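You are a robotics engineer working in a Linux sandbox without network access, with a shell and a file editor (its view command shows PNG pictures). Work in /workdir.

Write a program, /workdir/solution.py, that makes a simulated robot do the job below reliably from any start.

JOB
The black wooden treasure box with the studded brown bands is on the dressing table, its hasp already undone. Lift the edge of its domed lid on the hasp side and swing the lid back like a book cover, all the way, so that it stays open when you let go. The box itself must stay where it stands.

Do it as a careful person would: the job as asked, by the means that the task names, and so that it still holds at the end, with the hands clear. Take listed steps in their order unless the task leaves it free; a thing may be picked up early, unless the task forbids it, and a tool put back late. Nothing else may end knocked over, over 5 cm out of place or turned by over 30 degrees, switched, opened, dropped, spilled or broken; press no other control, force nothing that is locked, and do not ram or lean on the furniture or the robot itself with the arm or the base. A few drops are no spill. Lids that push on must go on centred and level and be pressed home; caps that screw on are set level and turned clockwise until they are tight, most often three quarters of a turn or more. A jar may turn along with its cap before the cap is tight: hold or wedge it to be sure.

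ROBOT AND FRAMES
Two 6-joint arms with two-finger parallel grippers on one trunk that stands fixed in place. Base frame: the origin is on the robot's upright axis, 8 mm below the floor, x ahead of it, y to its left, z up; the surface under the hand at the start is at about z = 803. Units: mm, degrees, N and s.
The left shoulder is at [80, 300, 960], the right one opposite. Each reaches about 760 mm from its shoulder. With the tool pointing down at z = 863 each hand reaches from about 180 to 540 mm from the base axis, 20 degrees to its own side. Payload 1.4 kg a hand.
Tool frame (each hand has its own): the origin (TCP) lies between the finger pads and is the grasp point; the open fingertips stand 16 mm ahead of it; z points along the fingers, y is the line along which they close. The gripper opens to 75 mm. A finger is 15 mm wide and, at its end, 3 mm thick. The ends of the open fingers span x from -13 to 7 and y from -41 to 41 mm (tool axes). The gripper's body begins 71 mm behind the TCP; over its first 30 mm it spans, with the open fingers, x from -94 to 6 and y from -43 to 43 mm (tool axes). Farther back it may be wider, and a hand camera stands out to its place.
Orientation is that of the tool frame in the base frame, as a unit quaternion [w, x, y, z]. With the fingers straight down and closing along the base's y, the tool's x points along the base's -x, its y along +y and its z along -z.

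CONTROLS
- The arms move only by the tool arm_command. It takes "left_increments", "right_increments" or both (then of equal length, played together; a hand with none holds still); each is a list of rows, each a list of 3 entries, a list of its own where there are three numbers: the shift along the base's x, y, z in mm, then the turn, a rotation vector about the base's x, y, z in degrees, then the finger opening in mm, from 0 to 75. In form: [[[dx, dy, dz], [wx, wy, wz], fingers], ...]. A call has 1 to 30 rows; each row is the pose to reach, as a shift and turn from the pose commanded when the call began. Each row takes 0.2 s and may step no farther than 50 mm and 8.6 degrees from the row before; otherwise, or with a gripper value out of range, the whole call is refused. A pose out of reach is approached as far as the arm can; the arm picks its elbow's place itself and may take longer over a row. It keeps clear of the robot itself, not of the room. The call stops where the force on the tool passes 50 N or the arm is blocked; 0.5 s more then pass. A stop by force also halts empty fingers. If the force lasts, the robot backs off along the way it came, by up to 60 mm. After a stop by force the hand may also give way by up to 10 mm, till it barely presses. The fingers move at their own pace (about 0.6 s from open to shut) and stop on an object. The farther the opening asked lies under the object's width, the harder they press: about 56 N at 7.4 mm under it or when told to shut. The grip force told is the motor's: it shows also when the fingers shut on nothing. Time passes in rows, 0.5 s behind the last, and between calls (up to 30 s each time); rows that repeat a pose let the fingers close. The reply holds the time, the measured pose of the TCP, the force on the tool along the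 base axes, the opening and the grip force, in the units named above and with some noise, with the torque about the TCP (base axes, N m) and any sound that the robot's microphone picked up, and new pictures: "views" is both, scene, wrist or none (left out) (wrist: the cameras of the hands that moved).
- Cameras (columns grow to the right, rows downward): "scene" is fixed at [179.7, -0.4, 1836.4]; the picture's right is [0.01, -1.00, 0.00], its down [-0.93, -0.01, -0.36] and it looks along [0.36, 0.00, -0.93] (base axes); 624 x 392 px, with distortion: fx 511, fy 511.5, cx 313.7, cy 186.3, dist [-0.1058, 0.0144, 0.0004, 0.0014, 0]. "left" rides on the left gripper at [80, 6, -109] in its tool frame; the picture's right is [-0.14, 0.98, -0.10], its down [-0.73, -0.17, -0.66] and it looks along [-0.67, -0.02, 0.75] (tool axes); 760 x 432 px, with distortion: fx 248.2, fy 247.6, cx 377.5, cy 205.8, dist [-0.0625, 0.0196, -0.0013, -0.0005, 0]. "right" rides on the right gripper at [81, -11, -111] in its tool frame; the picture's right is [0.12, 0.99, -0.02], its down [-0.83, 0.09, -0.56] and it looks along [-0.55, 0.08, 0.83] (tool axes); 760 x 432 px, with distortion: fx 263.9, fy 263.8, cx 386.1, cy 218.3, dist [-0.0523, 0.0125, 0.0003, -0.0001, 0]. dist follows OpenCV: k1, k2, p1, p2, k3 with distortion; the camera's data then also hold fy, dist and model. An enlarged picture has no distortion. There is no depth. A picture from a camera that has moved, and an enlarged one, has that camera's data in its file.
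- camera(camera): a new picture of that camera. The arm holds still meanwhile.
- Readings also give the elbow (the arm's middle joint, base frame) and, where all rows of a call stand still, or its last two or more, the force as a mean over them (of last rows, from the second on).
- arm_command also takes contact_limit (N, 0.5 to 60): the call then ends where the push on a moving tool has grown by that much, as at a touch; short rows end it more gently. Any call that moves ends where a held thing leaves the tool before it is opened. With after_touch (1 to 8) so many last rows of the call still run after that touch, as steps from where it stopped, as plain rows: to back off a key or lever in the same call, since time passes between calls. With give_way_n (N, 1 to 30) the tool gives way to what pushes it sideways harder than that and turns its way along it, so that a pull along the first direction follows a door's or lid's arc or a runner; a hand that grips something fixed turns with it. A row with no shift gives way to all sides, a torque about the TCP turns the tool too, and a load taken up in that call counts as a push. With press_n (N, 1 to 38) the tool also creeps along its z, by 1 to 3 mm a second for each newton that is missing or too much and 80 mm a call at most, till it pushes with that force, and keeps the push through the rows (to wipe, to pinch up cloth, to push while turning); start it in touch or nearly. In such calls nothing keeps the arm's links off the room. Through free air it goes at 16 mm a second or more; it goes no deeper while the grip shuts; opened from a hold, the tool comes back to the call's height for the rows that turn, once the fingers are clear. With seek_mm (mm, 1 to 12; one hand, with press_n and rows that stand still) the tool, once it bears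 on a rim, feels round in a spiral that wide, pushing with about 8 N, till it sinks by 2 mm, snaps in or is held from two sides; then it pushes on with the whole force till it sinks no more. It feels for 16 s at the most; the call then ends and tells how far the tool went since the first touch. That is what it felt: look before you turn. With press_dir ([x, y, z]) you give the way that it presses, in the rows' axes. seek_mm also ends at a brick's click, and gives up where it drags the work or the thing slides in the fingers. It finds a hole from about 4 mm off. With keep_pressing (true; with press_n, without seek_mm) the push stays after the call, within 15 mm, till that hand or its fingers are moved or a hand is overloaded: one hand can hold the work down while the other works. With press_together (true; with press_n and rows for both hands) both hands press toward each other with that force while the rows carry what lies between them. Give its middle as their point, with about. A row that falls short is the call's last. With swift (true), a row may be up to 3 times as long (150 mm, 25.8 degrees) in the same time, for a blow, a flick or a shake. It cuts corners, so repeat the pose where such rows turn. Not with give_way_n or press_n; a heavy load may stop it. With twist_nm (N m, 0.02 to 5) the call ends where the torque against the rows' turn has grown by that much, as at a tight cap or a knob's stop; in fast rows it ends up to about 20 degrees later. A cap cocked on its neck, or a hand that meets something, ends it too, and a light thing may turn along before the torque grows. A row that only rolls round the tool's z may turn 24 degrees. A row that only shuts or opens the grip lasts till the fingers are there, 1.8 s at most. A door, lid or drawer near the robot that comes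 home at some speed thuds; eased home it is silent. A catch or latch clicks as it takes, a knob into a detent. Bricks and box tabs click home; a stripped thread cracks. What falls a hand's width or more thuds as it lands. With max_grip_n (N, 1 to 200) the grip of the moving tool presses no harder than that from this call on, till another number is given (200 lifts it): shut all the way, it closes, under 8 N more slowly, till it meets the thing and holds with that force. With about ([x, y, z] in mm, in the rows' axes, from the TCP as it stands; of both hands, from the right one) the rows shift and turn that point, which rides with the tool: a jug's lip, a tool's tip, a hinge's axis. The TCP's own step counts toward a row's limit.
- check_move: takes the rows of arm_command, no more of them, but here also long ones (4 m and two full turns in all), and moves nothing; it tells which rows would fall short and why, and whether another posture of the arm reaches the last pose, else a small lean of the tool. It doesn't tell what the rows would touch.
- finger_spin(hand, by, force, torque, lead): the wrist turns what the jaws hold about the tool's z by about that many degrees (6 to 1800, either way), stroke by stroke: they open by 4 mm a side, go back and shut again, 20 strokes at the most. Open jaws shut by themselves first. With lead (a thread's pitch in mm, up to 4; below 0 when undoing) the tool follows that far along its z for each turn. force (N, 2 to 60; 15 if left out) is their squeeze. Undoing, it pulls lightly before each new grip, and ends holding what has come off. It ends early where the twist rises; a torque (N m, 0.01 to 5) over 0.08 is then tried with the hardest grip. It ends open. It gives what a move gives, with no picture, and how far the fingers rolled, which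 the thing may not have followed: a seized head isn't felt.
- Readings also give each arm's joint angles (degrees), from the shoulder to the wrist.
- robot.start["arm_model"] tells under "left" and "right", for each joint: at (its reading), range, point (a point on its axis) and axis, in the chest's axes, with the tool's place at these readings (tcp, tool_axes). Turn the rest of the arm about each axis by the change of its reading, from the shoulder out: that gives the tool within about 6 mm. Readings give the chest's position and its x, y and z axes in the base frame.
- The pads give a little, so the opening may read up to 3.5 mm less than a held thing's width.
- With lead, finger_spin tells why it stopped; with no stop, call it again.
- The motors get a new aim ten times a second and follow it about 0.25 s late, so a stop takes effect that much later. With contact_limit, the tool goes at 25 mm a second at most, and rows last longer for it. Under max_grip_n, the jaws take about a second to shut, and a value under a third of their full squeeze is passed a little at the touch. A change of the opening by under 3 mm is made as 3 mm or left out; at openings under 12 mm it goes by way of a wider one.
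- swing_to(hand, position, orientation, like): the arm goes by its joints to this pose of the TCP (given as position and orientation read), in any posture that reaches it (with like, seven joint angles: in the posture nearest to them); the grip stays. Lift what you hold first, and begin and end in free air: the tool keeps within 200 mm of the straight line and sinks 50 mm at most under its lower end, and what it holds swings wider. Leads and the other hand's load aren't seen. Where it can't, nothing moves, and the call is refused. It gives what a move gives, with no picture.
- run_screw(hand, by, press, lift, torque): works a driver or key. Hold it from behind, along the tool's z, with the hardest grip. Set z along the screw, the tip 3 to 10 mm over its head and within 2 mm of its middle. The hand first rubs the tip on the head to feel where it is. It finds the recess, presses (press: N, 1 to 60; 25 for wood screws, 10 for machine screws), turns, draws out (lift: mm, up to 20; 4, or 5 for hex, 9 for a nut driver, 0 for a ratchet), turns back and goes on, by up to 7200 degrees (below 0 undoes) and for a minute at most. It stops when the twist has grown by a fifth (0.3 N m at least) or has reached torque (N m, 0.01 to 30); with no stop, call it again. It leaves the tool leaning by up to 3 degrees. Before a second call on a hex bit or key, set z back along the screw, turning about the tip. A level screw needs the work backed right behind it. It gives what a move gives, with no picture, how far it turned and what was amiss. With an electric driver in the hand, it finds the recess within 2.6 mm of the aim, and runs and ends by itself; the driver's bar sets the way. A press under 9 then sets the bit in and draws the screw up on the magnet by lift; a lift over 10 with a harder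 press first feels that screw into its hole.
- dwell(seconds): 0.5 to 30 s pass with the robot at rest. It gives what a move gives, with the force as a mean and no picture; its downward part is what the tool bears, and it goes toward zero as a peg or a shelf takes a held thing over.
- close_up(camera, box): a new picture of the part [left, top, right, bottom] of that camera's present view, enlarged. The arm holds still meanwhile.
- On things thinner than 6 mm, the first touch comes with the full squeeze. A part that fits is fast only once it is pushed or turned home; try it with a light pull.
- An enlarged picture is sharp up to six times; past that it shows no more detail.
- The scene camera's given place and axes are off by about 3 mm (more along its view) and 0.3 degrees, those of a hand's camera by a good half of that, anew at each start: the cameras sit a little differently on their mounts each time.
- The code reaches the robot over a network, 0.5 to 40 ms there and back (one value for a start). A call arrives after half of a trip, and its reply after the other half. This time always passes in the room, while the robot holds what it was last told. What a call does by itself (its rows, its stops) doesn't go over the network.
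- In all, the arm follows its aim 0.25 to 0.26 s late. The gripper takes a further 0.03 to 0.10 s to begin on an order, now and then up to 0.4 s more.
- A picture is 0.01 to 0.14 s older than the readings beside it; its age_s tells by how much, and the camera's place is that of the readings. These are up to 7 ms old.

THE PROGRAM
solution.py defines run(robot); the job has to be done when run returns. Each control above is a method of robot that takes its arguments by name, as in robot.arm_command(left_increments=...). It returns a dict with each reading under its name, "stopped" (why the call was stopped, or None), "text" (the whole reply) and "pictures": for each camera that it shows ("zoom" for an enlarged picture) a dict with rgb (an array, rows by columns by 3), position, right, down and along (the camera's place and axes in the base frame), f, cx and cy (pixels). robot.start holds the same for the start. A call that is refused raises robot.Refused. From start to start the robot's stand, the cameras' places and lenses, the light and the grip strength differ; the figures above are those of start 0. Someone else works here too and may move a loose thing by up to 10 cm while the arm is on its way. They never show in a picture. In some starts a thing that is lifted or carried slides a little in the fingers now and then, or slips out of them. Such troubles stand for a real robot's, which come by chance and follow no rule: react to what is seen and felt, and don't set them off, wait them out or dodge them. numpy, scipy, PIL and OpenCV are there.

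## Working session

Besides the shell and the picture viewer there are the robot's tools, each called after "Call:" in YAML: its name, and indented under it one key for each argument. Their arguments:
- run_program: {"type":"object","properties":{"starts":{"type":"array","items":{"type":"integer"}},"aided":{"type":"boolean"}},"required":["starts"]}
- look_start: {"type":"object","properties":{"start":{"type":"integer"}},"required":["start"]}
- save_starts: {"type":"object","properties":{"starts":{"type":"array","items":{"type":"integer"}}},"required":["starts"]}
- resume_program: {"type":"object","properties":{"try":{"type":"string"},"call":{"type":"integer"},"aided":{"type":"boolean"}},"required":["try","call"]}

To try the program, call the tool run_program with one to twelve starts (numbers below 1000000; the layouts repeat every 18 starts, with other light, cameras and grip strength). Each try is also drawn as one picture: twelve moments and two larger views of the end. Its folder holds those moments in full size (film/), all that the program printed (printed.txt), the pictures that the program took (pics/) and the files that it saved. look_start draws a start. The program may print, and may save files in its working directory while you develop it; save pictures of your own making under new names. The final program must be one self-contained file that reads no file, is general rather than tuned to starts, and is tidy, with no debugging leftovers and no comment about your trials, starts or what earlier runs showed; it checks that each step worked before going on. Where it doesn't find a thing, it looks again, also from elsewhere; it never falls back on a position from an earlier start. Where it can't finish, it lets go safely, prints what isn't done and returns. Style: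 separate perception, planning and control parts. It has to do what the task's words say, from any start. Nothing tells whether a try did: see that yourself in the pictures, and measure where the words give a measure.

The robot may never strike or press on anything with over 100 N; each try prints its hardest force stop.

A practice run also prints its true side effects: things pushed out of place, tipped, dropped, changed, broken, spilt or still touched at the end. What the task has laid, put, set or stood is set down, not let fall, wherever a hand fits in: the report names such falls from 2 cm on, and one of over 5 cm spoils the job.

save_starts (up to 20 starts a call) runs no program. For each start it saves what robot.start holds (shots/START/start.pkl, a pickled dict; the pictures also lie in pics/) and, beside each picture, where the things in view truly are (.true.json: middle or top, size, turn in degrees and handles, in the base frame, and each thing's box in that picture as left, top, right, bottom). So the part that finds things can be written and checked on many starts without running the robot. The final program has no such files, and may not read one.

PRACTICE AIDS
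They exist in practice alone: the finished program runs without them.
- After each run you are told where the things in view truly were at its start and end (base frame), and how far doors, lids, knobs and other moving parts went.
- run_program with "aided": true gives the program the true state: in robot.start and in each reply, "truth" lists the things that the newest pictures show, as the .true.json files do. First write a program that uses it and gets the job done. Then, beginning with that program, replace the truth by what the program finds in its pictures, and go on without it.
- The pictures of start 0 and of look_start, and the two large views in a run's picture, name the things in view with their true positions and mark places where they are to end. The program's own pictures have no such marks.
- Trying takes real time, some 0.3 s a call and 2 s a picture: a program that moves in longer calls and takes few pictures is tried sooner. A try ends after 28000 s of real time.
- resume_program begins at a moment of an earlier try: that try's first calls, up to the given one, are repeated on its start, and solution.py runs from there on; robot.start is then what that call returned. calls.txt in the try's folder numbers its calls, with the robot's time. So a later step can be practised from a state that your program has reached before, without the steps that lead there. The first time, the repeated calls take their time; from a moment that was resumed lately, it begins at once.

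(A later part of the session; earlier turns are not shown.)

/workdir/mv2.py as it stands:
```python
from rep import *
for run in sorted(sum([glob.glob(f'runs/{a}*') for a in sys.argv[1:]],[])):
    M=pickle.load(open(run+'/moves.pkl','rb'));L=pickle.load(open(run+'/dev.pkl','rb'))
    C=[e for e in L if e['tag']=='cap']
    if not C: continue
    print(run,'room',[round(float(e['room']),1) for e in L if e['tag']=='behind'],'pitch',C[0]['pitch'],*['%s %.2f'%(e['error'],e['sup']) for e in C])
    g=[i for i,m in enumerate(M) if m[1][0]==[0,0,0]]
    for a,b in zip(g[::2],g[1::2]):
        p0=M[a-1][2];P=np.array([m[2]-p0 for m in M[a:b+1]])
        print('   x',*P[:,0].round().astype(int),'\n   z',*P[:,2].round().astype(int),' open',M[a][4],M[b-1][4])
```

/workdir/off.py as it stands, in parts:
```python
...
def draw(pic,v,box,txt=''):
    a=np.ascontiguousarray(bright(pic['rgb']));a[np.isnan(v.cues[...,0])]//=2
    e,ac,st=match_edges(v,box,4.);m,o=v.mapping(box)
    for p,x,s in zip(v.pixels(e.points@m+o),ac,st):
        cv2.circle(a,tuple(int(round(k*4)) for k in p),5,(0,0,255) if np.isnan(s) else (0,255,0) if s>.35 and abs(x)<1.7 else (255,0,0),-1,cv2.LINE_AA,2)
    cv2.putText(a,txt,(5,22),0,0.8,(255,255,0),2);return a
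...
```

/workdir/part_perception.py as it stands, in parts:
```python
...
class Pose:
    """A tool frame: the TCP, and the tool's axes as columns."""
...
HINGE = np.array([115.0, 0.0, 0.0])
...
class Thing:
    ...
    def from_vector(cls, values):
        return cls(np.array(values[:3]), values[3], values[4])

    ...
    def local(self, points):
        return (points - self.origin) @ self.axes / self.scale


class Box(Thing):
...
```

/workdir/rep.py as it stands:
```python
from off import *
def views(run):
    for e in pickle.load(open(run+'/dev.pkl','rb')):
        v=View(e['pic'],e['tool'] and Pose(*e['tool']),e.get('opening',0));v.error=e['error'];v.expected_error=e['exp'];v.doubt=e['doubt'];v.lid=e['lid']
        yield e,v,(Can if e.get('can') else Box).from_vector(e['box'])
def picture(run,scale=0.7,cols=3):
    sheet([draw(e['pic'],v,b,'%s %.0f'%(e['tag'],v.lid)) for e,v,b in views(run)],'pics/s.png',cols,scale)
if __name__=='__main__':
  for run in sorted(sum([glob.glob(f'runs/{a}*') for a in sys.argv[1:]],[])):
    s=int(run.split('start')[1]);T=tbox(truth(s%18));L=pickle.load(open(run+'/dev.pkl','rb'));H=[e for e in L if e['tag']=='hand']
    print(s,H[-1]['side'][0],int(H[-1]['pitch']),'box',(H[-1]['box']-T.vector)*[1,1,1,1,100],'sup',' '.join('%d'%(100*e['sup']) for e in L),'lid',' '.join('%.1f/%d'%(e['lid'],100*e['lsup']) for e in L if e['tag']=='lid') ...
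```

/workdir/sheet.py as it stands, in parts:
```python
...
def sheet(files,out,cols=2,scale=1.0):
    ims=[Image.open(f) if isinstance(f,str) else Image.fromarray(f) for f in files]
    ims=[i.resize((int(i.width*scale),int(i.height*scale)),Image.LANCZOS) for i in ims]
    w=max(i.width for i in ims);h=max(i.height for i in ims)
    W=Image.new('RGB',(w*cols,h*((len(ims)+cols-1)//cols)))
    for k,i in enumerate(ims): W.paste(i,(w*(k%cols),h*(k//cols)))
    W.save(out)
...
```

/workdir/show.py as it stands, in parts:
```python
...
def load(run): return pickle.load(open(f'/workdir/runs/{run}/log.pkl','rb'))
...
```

Call:
run_program:
  starts: [200,201,202,203,204,209,215,218]

```text
start 200: the program ran to its end; ended at 128 s after 112 calls; force stops 0; side effects: none; picture: runs/013_start200/film.png
truly, at the start (base frame, mm): treasure box lid middle [534.0, 47.0, 929.0], turned to -0.0 degrees (shut 0.0, open 100.0); mascara cap middle [517.0, -463.0, 824.0], turned -86.0 degrees; no smoking sign middle [447.0, -493.0, 812.0], turned -98.0 degrees; silver mascara middle [547.0, -459.0, 823.0], turned -86.0 degrees; dry shampoo can middle [616.0, -204.0, 857.0], turned -159.0 degrees; dry shampoo can cap middle [616.0, -204.0, 915.0], turned -159.0 degrees; charging cable plug middle [364.0, -526.0, 816.0], turned 102.0 degrees; speaker power button middle [596.0, 442.0, 854.0], slid to -0.0 (shut 0.0, open 2.0); no entry sign middle [467.0, -530.0, 813.0], turned -100.0 degrees; treasure box hasp middle [444.0, 52.0, 922.0], turned to 100.0 degrees (shut 0.0, open 100.0); white charging cable middle [403.0, -548.0, 815.0]; portable radio speaker middle [622.0, 428.0, 832.0], turned -89.0 degrees; curler handle middle [638.0, -423.0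, 923.0], turned to -0.0 degrees (shut 0.0, open 15.0); eyelash curler middle [646.0, -436.0, 935.0], turned -141.0 degrees; charging cable plug middle [422.0, -578.0, 817.0], turned -106.0 degrees; treasure box middle [529.0, 48.0, 858.0], turned -93.0 degrees
truly, at the end (base frame, mm): treasure box lid middle [631.0, 42.0, 964.0], turned to 100.0 degrees (shut 0.0, open 100.0); charging cable plug middle [364.0, -526.0, 816.0], turned 102.0 degrees; no smoking sign middle [447.0, -493.0, 812.0], turned -98.0 degrees; mascara cap middle [517.0, -463.0, 824.0], turned -86.0 degrees; white charging cable middle [403.0, -548.0, 815.0]; no entry sign middle [467.0, -530.0, 813.0], turned -100.0 degrees; silver mascara middle [547.0, -459.0, 823.0], turned -86.0 degrees; charging cable plug middle [422.0, -578.0, 817.0], turned -106.0 degrees; speaker play button middle [597.0, 413.0, 854.0], slid to -0.0 (shut 0.0, open 2.0); dry shampoo can cap middle [616.0, -204.0, 915.0], turned -159.0 degrees; speaker power button middle [596.0, 442.0, 854.0], slid to -0.0 (shut 0.0, open 2.0); curler handle middle [638.0, -423.0, 923.0], turned to -0.0 degrees (shut 0.0, open 15.0); dry shampoo can middle [616.0, -204.0, 857.0], turned -159.0 degrees; eyelash curler middle [646.0, -436.0, 935.0], turned -141.0 degrees; portable radio speaker middle [622.0, 428.0, 832.0], turned -89.0 degrees; setting spray middle [682.0, -351.0, 972.0], turned -136.0 degrees
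truly, parts that move: treasure box lid turns from 0 (shut) to 100 (open) degrees: -0 at the start, -0 to 100 on the way, 100 at the end; speaker power button slides from 0 (shut) to 2 (open) mm: -0 at the start, -0 to -0 on the way, -0 at the end; treasure box hasp turns from 0 (shut) to 100 (open) degrees: 100 at the start, 100 to 100 on the way, 100 at the end; curler handle turns from 0 (shut) to 15 (open) degrees: -0 at the start, -0 to -0 on the way, -0 at the end; speaker play button slides from 0 (shut) to 2 (open) mm: -0 at the start, -0 to -0 on the way, -0 at the end; lotion pump slides from 0 (shut) to 10 (open) mm: -0 at the start, -0 to -0 on the way, -0 at the end; peach perfume bottle spray button slides from 0 (shut) to 4 (open) mm: -0 at the start, -0 to -0 on the way, -0 at the end; wide table drawer slides from 0 (shut) to 298 (open) mm: -0 at the start, -0 to -0 on the way, -0 at the end
can [656.   45.8 812.9] room -25.4
can [691.4  41.6 812.1] room 10.4
The lid is open all the way and the hands are clear.

start 201: the program ran to its end; ended at 128 s after 110 calls; force stops 0; side effects: none; picture: runs/013_start201/film.png
truly, at the start (base frame, mm): treasure box lid middle [522.0, -8.0, 899.0], turned to -0.0 degrees (shut 0.0, open 100.0); speaker play button middle [573.0, 355.0, 828.0], slid to -0.0 (shut 0.0, open 2.0); dry shampoo can cap middle [596.0, -222.0, 888.0], turned -136.0 degrees; dry shampoo can middle [596.0, -222.0, 832.0], turned -136.0 degrees; portable radio speaker middle [597.0, 371.0, 806.0], turned -87.0 degrees; no smoking sign middle [451.0, -543.0, 787.0], turned -96.0 degrees; roll-on cap middle [661.0, -227.0, 874.0], turned -127.0 degrees; roll-on deodorant middle [661.0, -227.0, 835.0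], turned -127.0 degrees; mascara cap middle [603.0, -498.0, 865.0], turned -141.0 degrees; lilac liner brush middle [661.0, 181.0, 893.0], turned -176.0 degrees; silver mascara middle [603.0, -498.0, 834.0], turned -141.0 degrees; square perfume bottle middle [686.0, 260.0, 929.0], turned -86.0 degrees; charging cable plug middle [370.0, -578.0, 790.0], turned 104.0 degrees; treasure box hasp middle [435.0, -5.0, 893.0], turned to 100.0 degrees (shut 0.0, open 100.0); powder jar middle [696.0, -333.0, 902.0], turned -91.0 degrees; powder jar lid middle [696.0, -333.0, 916.0], turned -91.0 degrees
truly, at the end (base frame, mm): treasure box lid middle [616.0, -10.0, 932.0], turned to 100.0 degrees (shut 0.0, open 100.0); speaker play button middle [573.0, 355.0, 828.0], slid to -0.0 (shut 0.0, open 2.0); speaker power button middle [571.0, 384.0, 828.0], slid to -0.0 (shut 0.0, open 2.0); dry shampoo can cap middle [596.0, -222.0, 888.0], turned -136.0 degrees; charging cable plug middle [370.0, -578.0, 790.0], turned 104.0 degrees; no smoking sign middle [451.0, -543.0, 787.0], turned -96.0 degrees; portable radio speaker middle [597.0, 371.0, 806.0], turned -87.0 degrees; dry shampoo can middle [596.0, -222.0, 832.0], turned -136.0 degrees; white charging cable middle [410.0, -599.0, 790.0]; mascara cap middle [603.0, -498.0, 865.0], turned -141.0 degrees; no entry sign middle [473.0, -579.0, 788.0], turned -98.0 degrees; setting spray cap middle [679.0, -397.0, 1010.0], turned -134.0 degrees; charging cable plug middle [429.0, -628.0, 792.0], turned -104.0 degrees; silver mascara middle [603.0, -498.0, 834.0], turned -141.0 degrees; square perfume bottle cap middle [686.0, 260.0, 975.0], turned -86.0 degrees; setting spray middle [679.0, -397.0, 945.0], turned -134.0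 degrees
truly, parts that move: treasure box lid turns from 0 (shut) to 100 (open) degrees: -0 at the start, -0 to 100 on the way, 100 at the end; speaker play button slides from 0 (shut) to 2 (open) mm: -0 at the start, -0 to -0 on the way, -0 at the end; treasure box hasp turns from 0 (shut) to 100 (open) degrees: 100 at the start, 100 to 100 on the way, 100 at the end; speaker power button slides from 0 (shut) to 2 (open) mm: -0 at the start, -0 to -0 on the way, -0 at the end; deodorant spray button slides from 0 (shut) to 3 (open) mm: -0 at the start, -0 to -0 on the way, -0 at the end; lotion pump slides from 0 (shut) to 9 (open) mm: -0 at the start, -0 to -0 on the way, -0 at the end; peach perfume bottle spray button slides from 0 (shut) to 4 (open) mm: -0 at the start, -0 to -0 on the way, -0 at the end; wide table drawer slides from 0 (shut) to 294 (open) mm: -0 at the start, -0 to -0 on the way, -0 at the end
can [653.4   2.  789.4] room -10.4
can [668.6   1.  789.2] room 5.5
The lid is open all the way and the hands are clear.

start 202: the program ran to its end; ended at 138 s after 125 calls; force stops 0; side effects: none; picture: runs/013_start202/film.png
truly, at the start (base frame, mm): treasure box lid middle [567.0, 66.0, 896.0], turned to -0.0 degrees (shut 0.0, open 100.0); speaker play button middle [567.0, 425.0, 824.0], slid to -0.0 (shut 0.0, open 2.0); speaker power button middle [562.0, 453.0, 824.0], slid to -0.0 (shut 0.0, open 2.0); portable radio speaker middle [589.0, 443.0, 802.0], turned -80.0 degrees; charging cable plug middle [497.0, -508.0, 786.0], turned 112.0 degrees; no smoking sign middle [571.0, -463.0, 783.0], turned -89.0 degrees; mascara cap middle [643.0, -384.0, 792.0], turned -63.0 degrees; treasure box hasp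 middle [480.0, 56.0, 890.0], turned to 100.0 degrees (shut 0.0, open 100.0); white charging cable middle [538.0, -523.0, 786.0]; lilac liner brush middle [676.0, 268.0, 886.0], turned -168.0 degrees; silver mascara middle [667.0, -370.0, 792.0], turned -63.0 degrees; no entry sign middle [596.0, -496.0, 784.0], turned -91.0 degrees; square perfume bottle middle [690.0, 348.0, 922.0], turned -78.0 degrees; treasure box middle [562.0, 66.0, 827.0], turned -84.0 degrees; square perfume bottle cap middle [690.0, 348.0, 968.0], turned -78.0 degrees; charging cable plug middle [561.0, -549.0, 788.0], turned -96.0 degrees
truly, at the end (base frame, mm): treasure box lid middle [667.0, 78.0, 930.0], turned to 100.0 degrees (shut 0.0, open 100.0); speaker play button middle [567.0, 425.0, 824.0], slid to -0.0 (shut 0.0, open 2.0); speaker power button middle [562.0, 453.0, 824.0], slid to -0.0 (shut 0.0, open 2.0); charging cable plug middle [497.0, -508.0, 786.0], turned 112.0 degrees; portable radio speaker middle [589.0, 443.0, 802.0], turned -80.0 degrees; no smoking sign middle [571.0, -463.0, 783.0], turned -89.0 degrees; white charging cable middle [538.0, -523.0, 786.0]; mascara cap middle [643.0, -384.0, 792.0], turned -63.0 degrees; square perfume bottle cap middle [690.0, 348.0, 968.0], turned -78.0 degrees; lilac liner brush middle [676.0, 268.0, 886.0], turned -168.0 degrees; square perfume bottle middle [690.0, 348.0, 922.0], turned -78.0 degrees; pink body mist cap middle [694.0, 397.0, 993.0], turned -56.0 degrees; charging cable plug middle [561.0, -549.0, 788.0], turned -96.0 degrees; no entry sign middle [596.0, -496.0, 784.0], turned -91.0 degrees; pink body mist middle [694.0, 397.0, 934.0], turned -56.0 degrees; treasure box middle [569.0, 63.0, 827.0],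 turned -81.0 degrees
truly, parts that move: treasure box lid turns from 0 (shut) to 100 (open) degrees: -0 at the start, -0 to 100 on the way, 100 at the end; speaker play button slides from 0 (shut) to 2 (open) mm: -0 at the start, -0 to -0 on the way, -0 at the end; speaker power button slides from 0 (shut) to 2 (open) mm: -0 at the start, -0 to -0 on the way, -0 at the end; treasure box hasp turns from 0 (shut) to 100 (open) degrees: 100 at the start, 100 to 100 on the way, 100 at the end; curler handle turns from 0 (shut) to 15 (open) degrees: -0 at the start, -0 to -0 on the way, -0 at the end; wide table drawer slides from 0 (shut) to 288 (open) mm: -0 at the start, -0 to -0 on the way, -0 at the end; lotion pump slides from 0 (shut) to 9 (open) mm: -0 at the start, -0 to -0 on the way, -0 at the end; peach perfume bottle spray button slides from 0 (shut) to 4 (open) mm: -0 at the start, -0 to -0 on the way, -0 at the end
can [696.5 112.6 769.1] room -16.1
can [726.1 129.3 768.7] room 14.7
The lid is open all the way and the hands are clear.

start 203: the program ran to its end; ended at 135 s after 116 calls; force stops 0; side effects: none; picture: runs/013_start203/film.png
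truly, at the start (base frame, mm): treasure box lid middle [588.0, -54.0, 806.0], turned to -0.0 degrees (shut 0.0, open 100.0); treasure box hasp middle [514.0, -58.0, 800.0], turned to 100.0 degrees (shut 0.0, open 100.0); treasure box middle [584.0, -54.0, 747.0], turned -87.0 degrees; square perfume bottle cap middle [714.0, 192.0, 876.0], turned -82.0 degrees; green mousse can cap middle [705.0, -24.0, 905.0], turned -118.0 degrees; lilac liner brush middle [697.0, 122.0, 803.0], turned -171.0 degrees; round perfume bottle cap middle [736.0, 102.0, 907.0], turned -91.0 degrees; pink body mist cap middle [720.0, 236.0, 899.0], turned -60.0 degrees; square perfume bottle middle [714.0, 192.0, 835.0], turned -82.0 degrees
truly, at the end (base frame, mm): treasure box lid middle [668.0, -50.0, 835.0], turned to 100.0 degrees (shut 0.0, open 100.0); portable radio speaker middle [628.0, 284.0, 727.0], turned -83.0 degrees; charging cable plug middle [494.0, -567.0, 713.0], turned 108.0 degrees; pink body mist cap middle [720.0, 236.0, 899.0], turned -60.0 degrees
truly, parts that move: treasure box lid turns from 0 (shut) to 100 (open) degrees: -0 at the start, -0 to 100 on the way, 100 at the end; treasure box hasp turns from 0 (shut) to 100 (open) degrees: 100 at the start, 100 to 100 on the way, 100 at the end; wide table drawer slides from 0 (shut) to 260 (open) mm: 0 at the start, 0 to 0 on the way, 0 at the end; deodorant spray button slides from 0 (shut) to 3 (open) mm: -0 at the start, -0 to -0 on the way, -0 at the end; lotion pump slides from 0 (shut) to 8 (open) mm: -0 at the start, -0 to -0 on the way, -0 at the end; peach perfume bottle spray button slides from 0 (shut) to 4 (open) mm: -0 at the start, -0 to -0 on the way, -0 at the end
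can [720.1 -26.6 699. ] room -7.4
can [745.2 -25.5 698.7] room 18.1
The lid is open all the way and the hands are clear.

start 204: the program ran to its end; ended at 133 s after 112 calls; force stops 0; side effects: none; picture: runs/013_start204/film.png
truly, at the start (base frame, mm): treasure box lid middle [588.0, -77.0, 816.0], turned to -0.0 degrees (shut 0.0, open 100.0); treasure box hasp middle [509.0, -71.0, 811.0], turned to 100.0 degrees (shut 0.0, open 100.0); treasure box middle [583.0, -77.0, 755.0], turned -94.0 degrees; green mousse can cap middle [700.0, -77.0, 914.0], turned -82.0 degrees; dry shampoo can cap middle [643.0, -338.0, 806.0], turned -139.0 degrees; roll-on cap middle [660.0, -271.0, 793.0], turned -82.0 degrees
truly, at the end (base frame, mm): treasure box lid middle [675.0, -83.0, 847.0], turned to 100.0 degrees (shut 0.0, open 100.0); dry shampoo can cap middle [643.0, -338.0, 806.0], turned -139.0 degrees; charging cable plug middle [429.0, -581.0, 718.0], turned 101.0 degrees; roll-on cap middle [660.0, -271.0, 793.0], turned -82.0 degrees; no smoking sign middle [503.0, -554.0, 715.0], turned -99.0 degrees; dry shampoo can middle [643.0, -338.0, 755.0], turned -139.0 degrees; speaker power button middle [648.0, 272.0, 752.0], slid to -0.0 (shut 0.0, open 1.0); speaker play button middle [648.0, 245.0, 752.0], slid to -0.0 (shut 0.0, open 1.0); white charging cable middle [463.0, -602.0, 718.0]; setting spray cap middle [713.0, -432.0, 915.0], turned -136.0 degrees; roll-on deodorant middle [660.0, -271.0, 758.0], turned -82.0 degrees; mascara cap middle [570.0, -547.0, 725.0], turned -63.0 degrees
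truly, parts that move: treasure box lid turns from 0 (shut) to 100 (open) degrees: -0 at the start, -0 to 100 on the way, 100 at the end; treasure box hasp turns from 0 (shut) to 100 (open) degrees: 100 at the start, 100 to 100 on the way, 100 at the end; speaker power button slides from 0 (shut) to 1 (open) mm: -0 at the start, -0 to -0 on the way, -0 at the end; speaker play button slides from 0 (shut) to 1 (open) mm: -0 at the start, -0 to -0 on the way, -0 at the end; wide table drawer slides from 0 (shut) to 264 (open) mm: -0 at the start, -0 to -0 on the way, -0 at the end; deodorant spray button slides from 0 (shut) to 3 (open) mm: -0 at the start, -0 to -0 on the way, -0 at the end; lotion pump slides from 0 (shut) to 8 (open) mm: -0 at the start, -0 to -0 on the way, -0 at the end; peach perfume bottle spray button slides from 0 (shut) to 4 (open) mm: -0 at the start, -0 to -0 on the way, -0 at the end
can [702.9 -75.4 714.1] room -19.0
can [726.2 -78.8 714.2] room 5.1
The lid is open all the way and the hands are clear.

start 209: the program ran to its end; ended at 115 s after 108 calls; force stops 0; side effects: none; picture: runs/013_start209/film.png
truly, at the start (base frame, mm): treasure box lid middle [518.0, -71.0, 854.0], turned to -0.0 degrees (shut 0.0, open 100.0); dry shampoo can cap middle [581.0, -352.0, 839.0], turned 176.0 degrees; speaker power button middle [587.0, 288.0, 784.0], slid to -0.0 (shut 0.0, open 1.0); dry shampoo can middle [581.0, -352.0, 787.0], turned 176.0 degrees; speaker play button middle [586.0, 261.0, 784.0], slid to -0.0 (shut 0.0, open 1.0); roll-on cap middle [621.0, -239.0, 821.0], turned -158.0 degrees; portable radio speaker middle [610.0, 274.0, 764.0], turned -91.0 degrees; treasure box hasp middle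 [434.0, -64.0, 848.0], turned to 100.0 degrees (shut 0.0, open 100.0); roll-on deodorant middle [621.0, -239.0, 788.0], turned -158.0 degrees; powder jar lid middle [659.0, -383.0, 864.0], turned -95.0 degrees; small face mist cap middle [668.0, -323.0, 842.0], turned -131.0 degrees; powder jar middle [659.0, -383.0, 852.0], turned -95.0 degrees; setting spray middle [640.0, -440.0, 892.0], turned -138.0 degrees; treasure box middle [513.0, -71.0, 788.0], turned -95.0 degrees; deodorant spray button middle [678.0, -285.0, 921.0], slid to -0.0 (shut 0.0, open 3.0); mascara cap middle [563.0, -529.0, 814.0], turned -145.0 degrees
truly, at the end (base frame, mm): treasure box lid middle [612.0, -80.0, 887.0], turned to 100.0 degrees (shut 0.0, open 100.0); dry shampoo can cap middle [581.0, -352.0, 839.0], turned 176.0 degrees; dry shampoo can middle [581.0, -352.0, 787.0], turned 176.0 degrees; speaker power button middle [587.0, 288.0, 784.0], slid to -0.0 (shut 0.0, open 1.0); speaker play button middle [586.0, 261.0, 784.0], slid to -0.0 (shut 0.0, open 1.0); setting spray cap middle [640.0, -440.0, 952.0], turned -138.0 degrees; charging cable plug middle [343.0, -590.0, 749.0], turned 100.0 degrees; no smoking sign middle [420.0, -562.0, 745.0], turned -100.0 degrees; mascara cap middle [563.0, -529.0, 814.0], turned -145.0 degrees; roll-on cap middle [621.0, -239.0, 821.0], turned -158.0 degrees; setting spray middle [640.0, -440.0, 892.0], turned -138.0 degrees; portable radio speaker middle [610.0, 274.0, 764.0], turned -91.0 degrees; powder jar lid middle [659.0, -383.0, 864.0], turned -95.0 degrees; white charging cable middle [378.0, -611.0, 748.0]; deodorant spray button middle [678.0, -285.0, 921.0], slid to -0.0 (shut 0.0, open 3.0); powder jar middle [659.0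, -383.0, 852.0], turned -95.0 degrees
truly, parts that move: treasure box lid turns from 0 (shut) to 100 (open) degrees: -0 at the start, -0 to 100 on the way, 100 at the end; speaker power button slides from 0 (shut) to 1 (open) mm: -0 at the start, -0 to -0 on the way, -0 at the end; speaker play button slides from 0 (shut) to 1 (open) mm: -0 at the start, -0 to -0 on the way, -0 at the end; treasure box hasp turns from 0 (shut) to 100 (open) degrees: 100 at the start, 100 to 100 on the way, 100 at the end; deodorant spray button slides from 0 (shut) to 3 (open) mm: -0 at the start, -0 to -0 on the way, -0 at the end; lotion pump slides from 0 (shut) to 9 (open) mm: -0 at the start, -0 to -0 on the way, -0 at the end; peach perfume bottle spray button slides from 0 (shut) to 4 (open) mm: -0 at the start, -0 to -0 on the way, -0 at the end; wide table drawer slides from 0 (shut) to 273 (open) mm: -0 at the start, -0 to -0 on the way, -0 at the end
can [ 651.2 -108.7  739.6] room -4.3
can [ 662.8 -106.1  740. ] room 6.7
The lid is open all the way and the hands are clear.

start 215: the program ran to its end; ended at 140 s after 114 calls; force stops 0; side effects: none; picture: runs/013_start215/film.png
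truly, at the start (base frame, mm): treasure box lid middle [578.0, 53.0, 825.0], turned to -0.0 degrees (shut 0.0, open 100.0); treasure box hasp middle [503.0, 46.0, 819.0], turned to 100.0 degrees (shut 0.0, open 100.0); treasure box middle [574.0, 53.0, 765.0], turned -85.0 degrees
truly, at the end (base frame, mm): treasure box lid middle [659.0, 61.0, 854.0], turned to 100.0 degrees (shut 0.0, open 100.0); charging cable plug middle [503.0, -483.0, 730.0], turned 111.0 degrees; speaker play button middle [584.0, 389.0, 765.0], slid to -0.0 (shut 0.0, open 1.0); speaker power button middle [580.0, 416.0, 765.0], slid to -0.0 (shut 0.0, open 1.0); white charging cable middle [541.0, -498.0, 729.0]; portable radio speaker middle [605.0, 406.0, 745.0], turned -81.0 degrees; no smoking sign middle [573.0, -442.0, 727.0], turned -90.0 degrees; square perfume bottle cap middle [698.0, 315.0, 900.0], turned -79.0 degrees; pink body mist cap middle [702.0, 361.0, 924.0], turned -57.0 degrees; square perfume bottle middle [698.0, 315.0, 857.0], turned -79.0 degrees; charging cable plug middle [562.0, -522.0, 731.0], turned -97.0 degrees; pink body mist middle [702.0, 361.0, 869.0], turned -57.0 degrees; lilac liner brush middle [684.0, 241.0, 824.0], turned -169.0 degrees; no entry sign middle [596.0, -473.0, 728.0], turned -92.0 degrees; dry shampoo can cap middle [672.0, -194.0, 820.0], turned -68.0 degrees; travel atomiser cap middle [724.0, 331.0, 901.0], turned -82.0 degrees
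truly, parts that move: treasure box lid turns from 0 (shut) to 100 (open) degrees: -0 at the start, -0 to 100 on the way, 100 at the end; treasure box hasp turns from 0 (shut) to 100 (open) degrees: 100 at the start, 100 to 100 on the way, 100 at the end; speaker play button slides from 0 (shut) to 1 (open) mm: -0 at the start, -0 to -0 on the way, -0 at the end; speaker power button slides from 0 (shut) to 1 (open) mm: -0 at the start, -0 to -0 on the way, -0 at the end; wide table drawer slides from 0 (shut) to 270 (open) mm: -0 at the start, -0 to -0 on the way, -0 at the end; lotion pump slides from 0 (shut) to 9 (open) mm: -0 at the start, -0 to -0 on the way, -0 at the end; peach perfume bottle spray button slides from 0 (shut) to 4 (open) mm: -0 at the start, -0 to -0 on the way, -0 at the end
can [743.7  86.9 728. ] room 33.5
Attempt 1: the lid stands at 95 degrees.
Attempt 2: the lid stands at 95 degrees.
Attempt 3: the lid stands at 95 degrees.
Attempt 4: the lid stands at 95 degrees.
Not done: the lid of the treasure box is not seen open all the way.

start 218: the program ran to its end; ended at 130 s after 116 calls; force stops 0; side effects: none; picture: runs/013_start218/film.png
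truly, at the start (base frame, mm): treasure box lid middle [534.0, 47.0, 929.0], turned to -0.0 degrees (shut 0.0, open 100.0); mascara cap middle [517.0, -463.0, 824.0], turned -86.0 degrees; no smoking sign middle [447.0, -493.0, 812.0], turned -98.0 degrees; silver mascara middle [547.0, -459.0, 823.0], turned -86.0 degrees; charging cable plug middle [364.0, -526.0, 816.0], turned 102.0 degrees; dry shampoo can middle [616.0, -204.0, 857.0], turned -159.0 degrees; dry shampoo can cap middle [616.0, -204.0, 915.0], turned -159.0 degrees; no entry sign middle [467.0, -530.0, 813.0], turned -100.0 degrees; treasure box hasp middle [444.0, 52.0, 922.0], turned to 100.0 degrees (shut 0.0, open 100.0); white charging cable middle [403.0, -548.0, 815.0]; portable radio speaker middle [622.0, 428.0, 832.0], turned -89.0 degrees; curler handle middle [638.0, -423.0, 923.0], turned to -0.0 degrees (shut 0.0, open 15.0); charging cable plug middle [422.0, -578.0, 817.0], turned -106.0 degrees; eyelash curler middle [646.0, -436.0, 935.0], turned -141.0 degrees; treasure box middle [529.0, 48.0, 858.0], turned -93.0 degrees; lilac liner brush middle [681.0, 234.0, 919.0], turned -177.0 degrees
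truly, at the end (base frame, mm): treasure box lid middle [631.0, 42.0, 964.0], turned to 100.0 degrees (shut 0.0, open 100.0); charging cable plug middle [364.0, -526.0, 816.0], turned 102.0 degrees; no smoking sign middle [447.0, -493.0, 812.0], turned -98.0 degrees; mascara cap middle [517.0, -463.0, 824.0], turned -86.0 degrees; white charging cable middle [403.0, -548.0, 815.0]; no entry sign middle [467.0, -530.0, 813.0], turned -100.0 degrees; silver mascara middle [547.0, -459.0, 823.0], turned -86.0 degrees; charging cable plug middle [422.0, -578.0, 817.0], turned -106.0 degrees; speaker play button middle [597.0, 413.0, 854.0], slid to -0.0 (shut 0.0, open 2.0); dry shampoo can cap middle [616.0, -204.0, 915.0], turned -159.0 degrees; speaker power button middle [596.0, 442.0, 854.0], slid to -0.0 (shut 0.0, open 2.0); curler handle middle [638.0, -423.0, 923.0], turned to -0.0 degrees (shut 0.0, open 15.0); dry shampoo can middle [616.0, -204.0, 857.0], turned -159.0 degrees; eyelash curler middle [646.0, -436.0, 935.0], turned -141.0 degrees; portable radio speaker middle [622.0, 428.0, 832.0], turned -89.0 degrees; setting spray middle [682.0, -351.0, 972.0], turned -136.0 degrees
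truly, parts that move: treasure box lid turns from 0 (shut) to 100 (open) degrees: -0 at the start, -0 to 100 on the way, 100 at the end; treasure box hasp turns from 0 (shut) to 100 (open) degrees: 100 at the start, 100 to 100 on the way, 100 at the end; curler handle turns from 0 (shut) to 15 (open) degrees: -0 at the start, -0 to -0 on the way, -0 at the end; speaker play button slides from 0 (shut) to 2 (open) mm: -0 at the start, -0 to -0 on the way, -0 at the end; speaker power button slides from 0 (shut) to 2 (open) mm: -0 at the start, -0 to -0 on the way, -0 at the end; lotion pump slides from 0 (shut) to 10 (open) mm: -0 at the start, -0 to -0 on the way, -0 at the end; peach perfume bottle spray button slides from 0 (shut) to 4 (open) mm: -0 at the start, -0 to -0 on the way, -0 at the end; wide table drawer slides from 0 (shut) to 298 (open) mm: -0 at the start, -0 to -0 on the way, -0 at the end
can [658.8  46.  811.1] room -24.0
can [691.9  42.9 811.5] room 9.9
The lid is open all the way and the hands are clear.
```

```bash
cd /workdir && python3 rep.py 013; python3 mv2.py 013
```

```text
200 l 14 box [-0.5  0.5 -1.1 -0.2  0.5] sup 94 96 100 95 93 95 96 100 98 95 100 95 95 lid 0.0/90 20.4/100 100.4/92 99.8/90 d [2 2 1] [ 3 -2  6] [-4 -3  4] [2 2 1] [-4  4  1] [-4  1  1] [-4  0  0] [-4 -3  2]
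201 r 14 box [-2.8  2.1  3.8 -0.2 -1.3] sup 97 95 100 97 100 98 92 100 97 97 96 97 98 lid 0.1/95 18.9/87 100.9/94 99.6/96 d [ 1 -2  0] [ 3  0 -6] [ 2  0 -5] [ 1 -1  0] [ 3 -2 -1] [ 2  0 -1] [ 1 -1 -3] [-1  5 -4]
202 l 14 box [  6.1  -5.1 -10.4   0.5   2. ] sup 90 92 100 90 100 91 91 100 95 96 99 94 97 lid 0.2/93 21.5/96 100.5/89 100.1/94 d [-1 -7  0] [ -4 -11   2] [ -3 -10   3] [ 0 -7  0] [-9 -5 -1] [-9 -7 -2] [-10  -7  -2] [-13 -11   1]
203 r 14 box [ 16.7  -1.4 -16.9  -0.2   2.4] sup 93 89 91 90 84 93 86 88 78 79 78 80 75 93 lid 0.2/71 0.1/67 21.0/60 100.5/89 100.3/90 d [ 6 -6  3] [ 9 -5  3] [ 8 -3  6] [ 6 -6  3] [-8 -4 10] [ 1 -9  0] [  2 -10  -1] [ 1 -7  0] [ 8 -9  3]
204 r 14 box [ 2.3  4.1  0.4 -0.2  0.7] sup 90 89 100 73 84 90 87 87 96 71 73 78 70 83 90 lid 0.4/61 0.2/69 20.1/53 102.7/76 99.2/84 d [-3 -1  0] [ 5 -3 -5] [  4  -3 -12] [  4  -4 -13] [-3 -2  0] [ 0 -2  0] [ 7 -4 -8] [ 8 -7 -9] [  7  -4 -11] [  2  -2 -10]
209 r 26 box [ 3.4 -1.3 -5.6  0.1  1. ] sup 95 93 91 100 95 96 92 91 97 98 98 95 92 lid 0.9/97 22.8/66 100.1/92 99.6/87 d [ 1 -7  2] [-2 -3  4] [-5 -1  1] [ 0 -6  2] [-6 -6  2] [-9 -5  2] [-10  -5   2] [-12   2   3]
215 l 14 box [ 2.3 -9.9  5.2  0.3  0.5] sup 87 87 80 84 85 90 89 71 70 71 72 71 71 72 lid 0.1/70 19.7/72 99.9/87 95.2/70 95.0/70 95.1/70 95.0/73 95.2/71 94.9/70 95.0/73 d [ 9 -3 -2] [14 -3 -3] [12 -6 -5] [11 -7 -6] [ 8 -9 -7]
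218 l 14 box [ 1.8  0.6 -3.5 -0.   0.4] sup 88 91 96 94 100 88 93 94 99 95 100 90 89 lid -0.0/89 20.8/100 99.2/84 100.1/76 d [2 4 2] [4 1 2] [-2  2  3] [2 4 2] [-4  4  3] [-4  2  3] [-6  1  1] [-6 -1  2]
runs/013_start200 room [-25.4, 10.4] pitch 24.0 [ 2.7 -2.2  5.7  0.5  1.9  0.5] 0.95 [-4.2 -2.8  4.  -0.3  1.2  0.5] 0.94
   x 0 2 3 3 4 4 5 7 8 8 12 11 12 15 16 20 23 28 32 34 33 32 
   z 0 0 0 1 1 1 10 12 10 5 4 4 9 9 7 7 7 7 7 1 1 0  open 34.6 34.6
runs/013_start201 room [-10.4, 5.5] pitch 28.0 [ 3.  -0.2 -6.1  3.2  2.5 -3.2] 0.97 [ 1.8  0.1 -4.7  3.3  1.2 -3.2] 1.00
   x 0 2 3 5 5 4 3 7 11 15 18 22 19 22 
   z -1 0 1 1 1 1 9 8 9 7 7 1 0 28  open 34.6 34.6
runs/013_start202 room [-16.1, 14.7] pitch 28.0 [ -3.7 -10.6   1.7  -0.5  -3.5  -0.8] 0.90 [-3.  -9.8  3.3 -0.9 -4.6 -0.8] 1.00
   x 0 2 3 5 4 2 3 6 6 8 8 9 9 11 10 14 14 15 13 14 16 18 21 20 13 18 19 20 25 30 24 24 25 24 22 
   z 0 0 1 1 2 1 18 11 2 4 4 10 12 10 7 4 6 4 4 14 9 9 3 3 5 12 11 7 9 5 5 4 4 4 -1  open 33.8 33.7
runs/013_start203 room [-7.4, 18.1] pitch 24.0 [ 9.2 -4.6  2.7  2.7 -2.9 -1. ] 0.90 [ 8.3 -3.   6.1  3.6 -4.7 -1.1] 0.84
   x 0 1 1 2 3 3 3 8 10 10 6 7 9 11 15 15 11 15 17 19 17 15 13 14 17 19 28 
   z -2 -2 -1 -1 0 0 1 2 2 2 2 12 4 4 9 4 8 11 10 6 6 5 5 5 5 4 26  open 30.3 29.8
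runs/013_start204 room [-19.0, 5.1] pitch 28.0 [ 5.3 -3.2 -4.7 -1.8 10.5 -2. ] 0.74 [  3.6  -3.2 -12.3  -0.4   8.   -2. ] 0.85 [  4.3  -4.  -12.6  -0.1   6.4  -1.9] 0.90
   x 0 1 2 2 4 4 8 8 11 15 19 24 24 23 22 21 28 27 30 29 27 27 
   z -1 0 1 2 4 4 13 9 5 9 6 2 1 2 4 5 30 9 0 0 0 4  open 30.2 29.9
runs/013_start209 room [-4.3, 6.7] pitch 28.0 [-2.  -3.4  3.9 -0.5  1.2 -1.4] 1.00 [-4.7 -1.5  1.1  0.1  0.2 -1.5] 0.95
   x 1 0 1 2 2 1 5 9 9 13 14 13 20 
   z 0 0 0 1 1 2 8 11 8 5 6 1 12  open 31.0 31.0
runs/013_start218 room [-24.0, 9.9] pitch 24.0 [ 3.6  0.5  1.6 -0.1 -0.2  0.7] 0.94 [-1.9  1.9  2.8 -0.5 -1.1  0.7] 1.00
   x 1 2 1 2 5 5 2 6 13 16 22 23 28 32 33 32 38 
   z -4 -4 -3 -2 -2 -2 4 6 7 7 7 7 6 7 -2 -1 36  open 34.8 34.5
```

```bash
cd /workdir && cat > mv3.py <<'E'
from rep import *
for run in sorted(sum([glob.glob(f'runs/{a}*') for a in sys.argv[1:]],[])):
    M=pickle.load(open(run+'/moves.pkl','rb'));L=pickle.load(open(run+'/dev.pkl','rb'))
    e=[e for e in L if e['tag']=='lid' and e['guesses']==[0.]][-1];b=Box.from_vector(e['box'])
    i0=int(np.argmin([np.linalg.norm(m[2]-e['tool'][0]) for m in M]));out=[]
    for m in M[i0:]:
        l=b.local(Pose(m[2],m[3]).tip+e['error'][:3])-HINGE;r=np.hypot(l[0],l[2])-138.6;a=np.degrees(np.arctan2(l[2],-l[0]))-5.2
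        if r>17 and a>60: break
        out.append('%.0f:%+.0f'%(a,r))
    print(run,*out)
E
python3 mv3.py 013 012_start128; python3 -c "
from rep import *
sheet([draw(e['pic'],v,b,'%s %.0f'%(e['tag'],v.lid)) for i,(e,v,b) in enumerate(views('runs/013_start215')) if i in (0,1,6,7)],'pics/s.png',2,1)"
```

```text
runs/012_start128 -11:-1 -11:+0 -8:-1 -3:-1 -1:+0 -0:-0 3:+1 4:+0 7:+0 13:-0 16:+1 20:-0 23:-1 28:+0 33:-0 36:-0 40:-0 45:+2 45:+2 45:+1 48:+5 48:+1 52:-0 56:-1 60:-0 64:+0 68:+1 72:-0 76:+1 80:-0 84:-1 81:+16
runs/013_start200 -11:-1 -10:-0 -8:-1 -5:-0 -1:+0 -1:+1 -0:+1 4:-0 8:+0 12:-0 15:-0 20:-0 24:-0 28:-0 32:-0 36:+0 40:+0 44:+2 49:+3 49:+3 49:+3 48:-0 51:-2 52:-1 56:+1 60:+1 64:+1 68:-0 72:-0 76:-1 80:+1 84:+1 81:+14
runs/013_start201 -11:+2 -12:+1 -7:-1 -8:-1 -4:-1 -2:+1 -2:+1 0:+1 4:-0 7:+0 13:+0 16:-0 20:-1 24:+1 28:+0 32:-0 36:-0 40:-0 44:+0 48:+1 53:+4 54:+5 53:+3 52:+1 54:-3 55:-3 55:-3 57:+0 60:+3 60:+3 60:-1 64:-0 68:+1 72:-0 76:+1 80:+0 84:+0 80:+16
runs/013_start202 -12:+1 -11:+0 -7:-1 -4:+0 -1:+1 -1:+1 4:+0 7:+0 12:-1 16:-0 20:-0 24:+1 28:+0 32:-1 36:-0 40:+1 45:+2 45:+2 45:+2 44:+1 46:-2 49:+2 49:+2 49:+1 48:-0 50:+0 52:-1 56:+1 60:+1 64:+0 68:+0 72:+1 76:+0 80:-1 84:+1 81:+14
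runs/013_start203 -12:+1 -7:-1 -4:-0 -2:+1 -1:+1 4:-0 9:-1 12:+1 16:+1 19:+0 20:-1 24:+0 27:-0 33:+0 36:+0 40:+1 44:-1 49:-0 52:+1 57:+2 56:+0 60:+1 66:+7 66:+7 64:+1 66:-3 68:-2 73:+2 76:+0 80:+0 84:+1 79:+10
runs/013_start204 -12:+0 -7:-2 -5:+1 -1:+1 -1:+1 5:-0 8:-0 12:+1 15:+1 16:+1 19:-0 24:-0 28:+0 33:+1 36:-1 40:+0 44:+1 49:+1 52:-1 56:+1 61:+3 61:+3 61:+2 61:+2 64:+1 68:+1 72:-0 76:-0 80:+1 84:-0 80:+12
runs/013_start209 -11:+2 -11:-0 -7:-1 -6:+1 -5:+0 -1:+1 4:+1 8:+0 12:+0 16:-0 20:-0 23:+0 28:+1 33:-0 36:-1 40:-1 43:+0 49:+0 53:+3 53:+2 53:+2 53:+2 53:+2 54:-1 56:-0 60:+0 64:+1 68:+0 72:+0 76:-1 80:+2 84:+0 80:+13
runs/013_start215 -12:+4 -12:+2 -9:+0 -3:-1 -1:+1 -1:+0 4:-0 8:-0 12:+1 16:+1 19:+0 20:+0 24:-1 28:+0 33:+1 36:-0 40:-1 43:-0 48:+0 53:+2 57:+2 57:+2 60:+5 61:+3 60:+1 64:-1 69:+2 68:-1 72:+0 76:+1 80:-0 84:-1 80:+10
runs/013_start218 -12:-1 -11:-0 -8:-0 -4:+0 -1:+1 -1:+1 -1:+0 5:-1 8:+1 12:-0 15:-0 20:-0 23:-0 28:-0 32:-0 36:-0 40:+0 44:+1 49:+5 49:+5 49:+2 49:+2 49:+1 51:+1 56:+1 60:+0 63:-9 63:-6 64:-3 64:-1 68:+8 68:+5 68:+1 71:-3 72:-1 76:+1 80:-0 84:-1 80:+11
```

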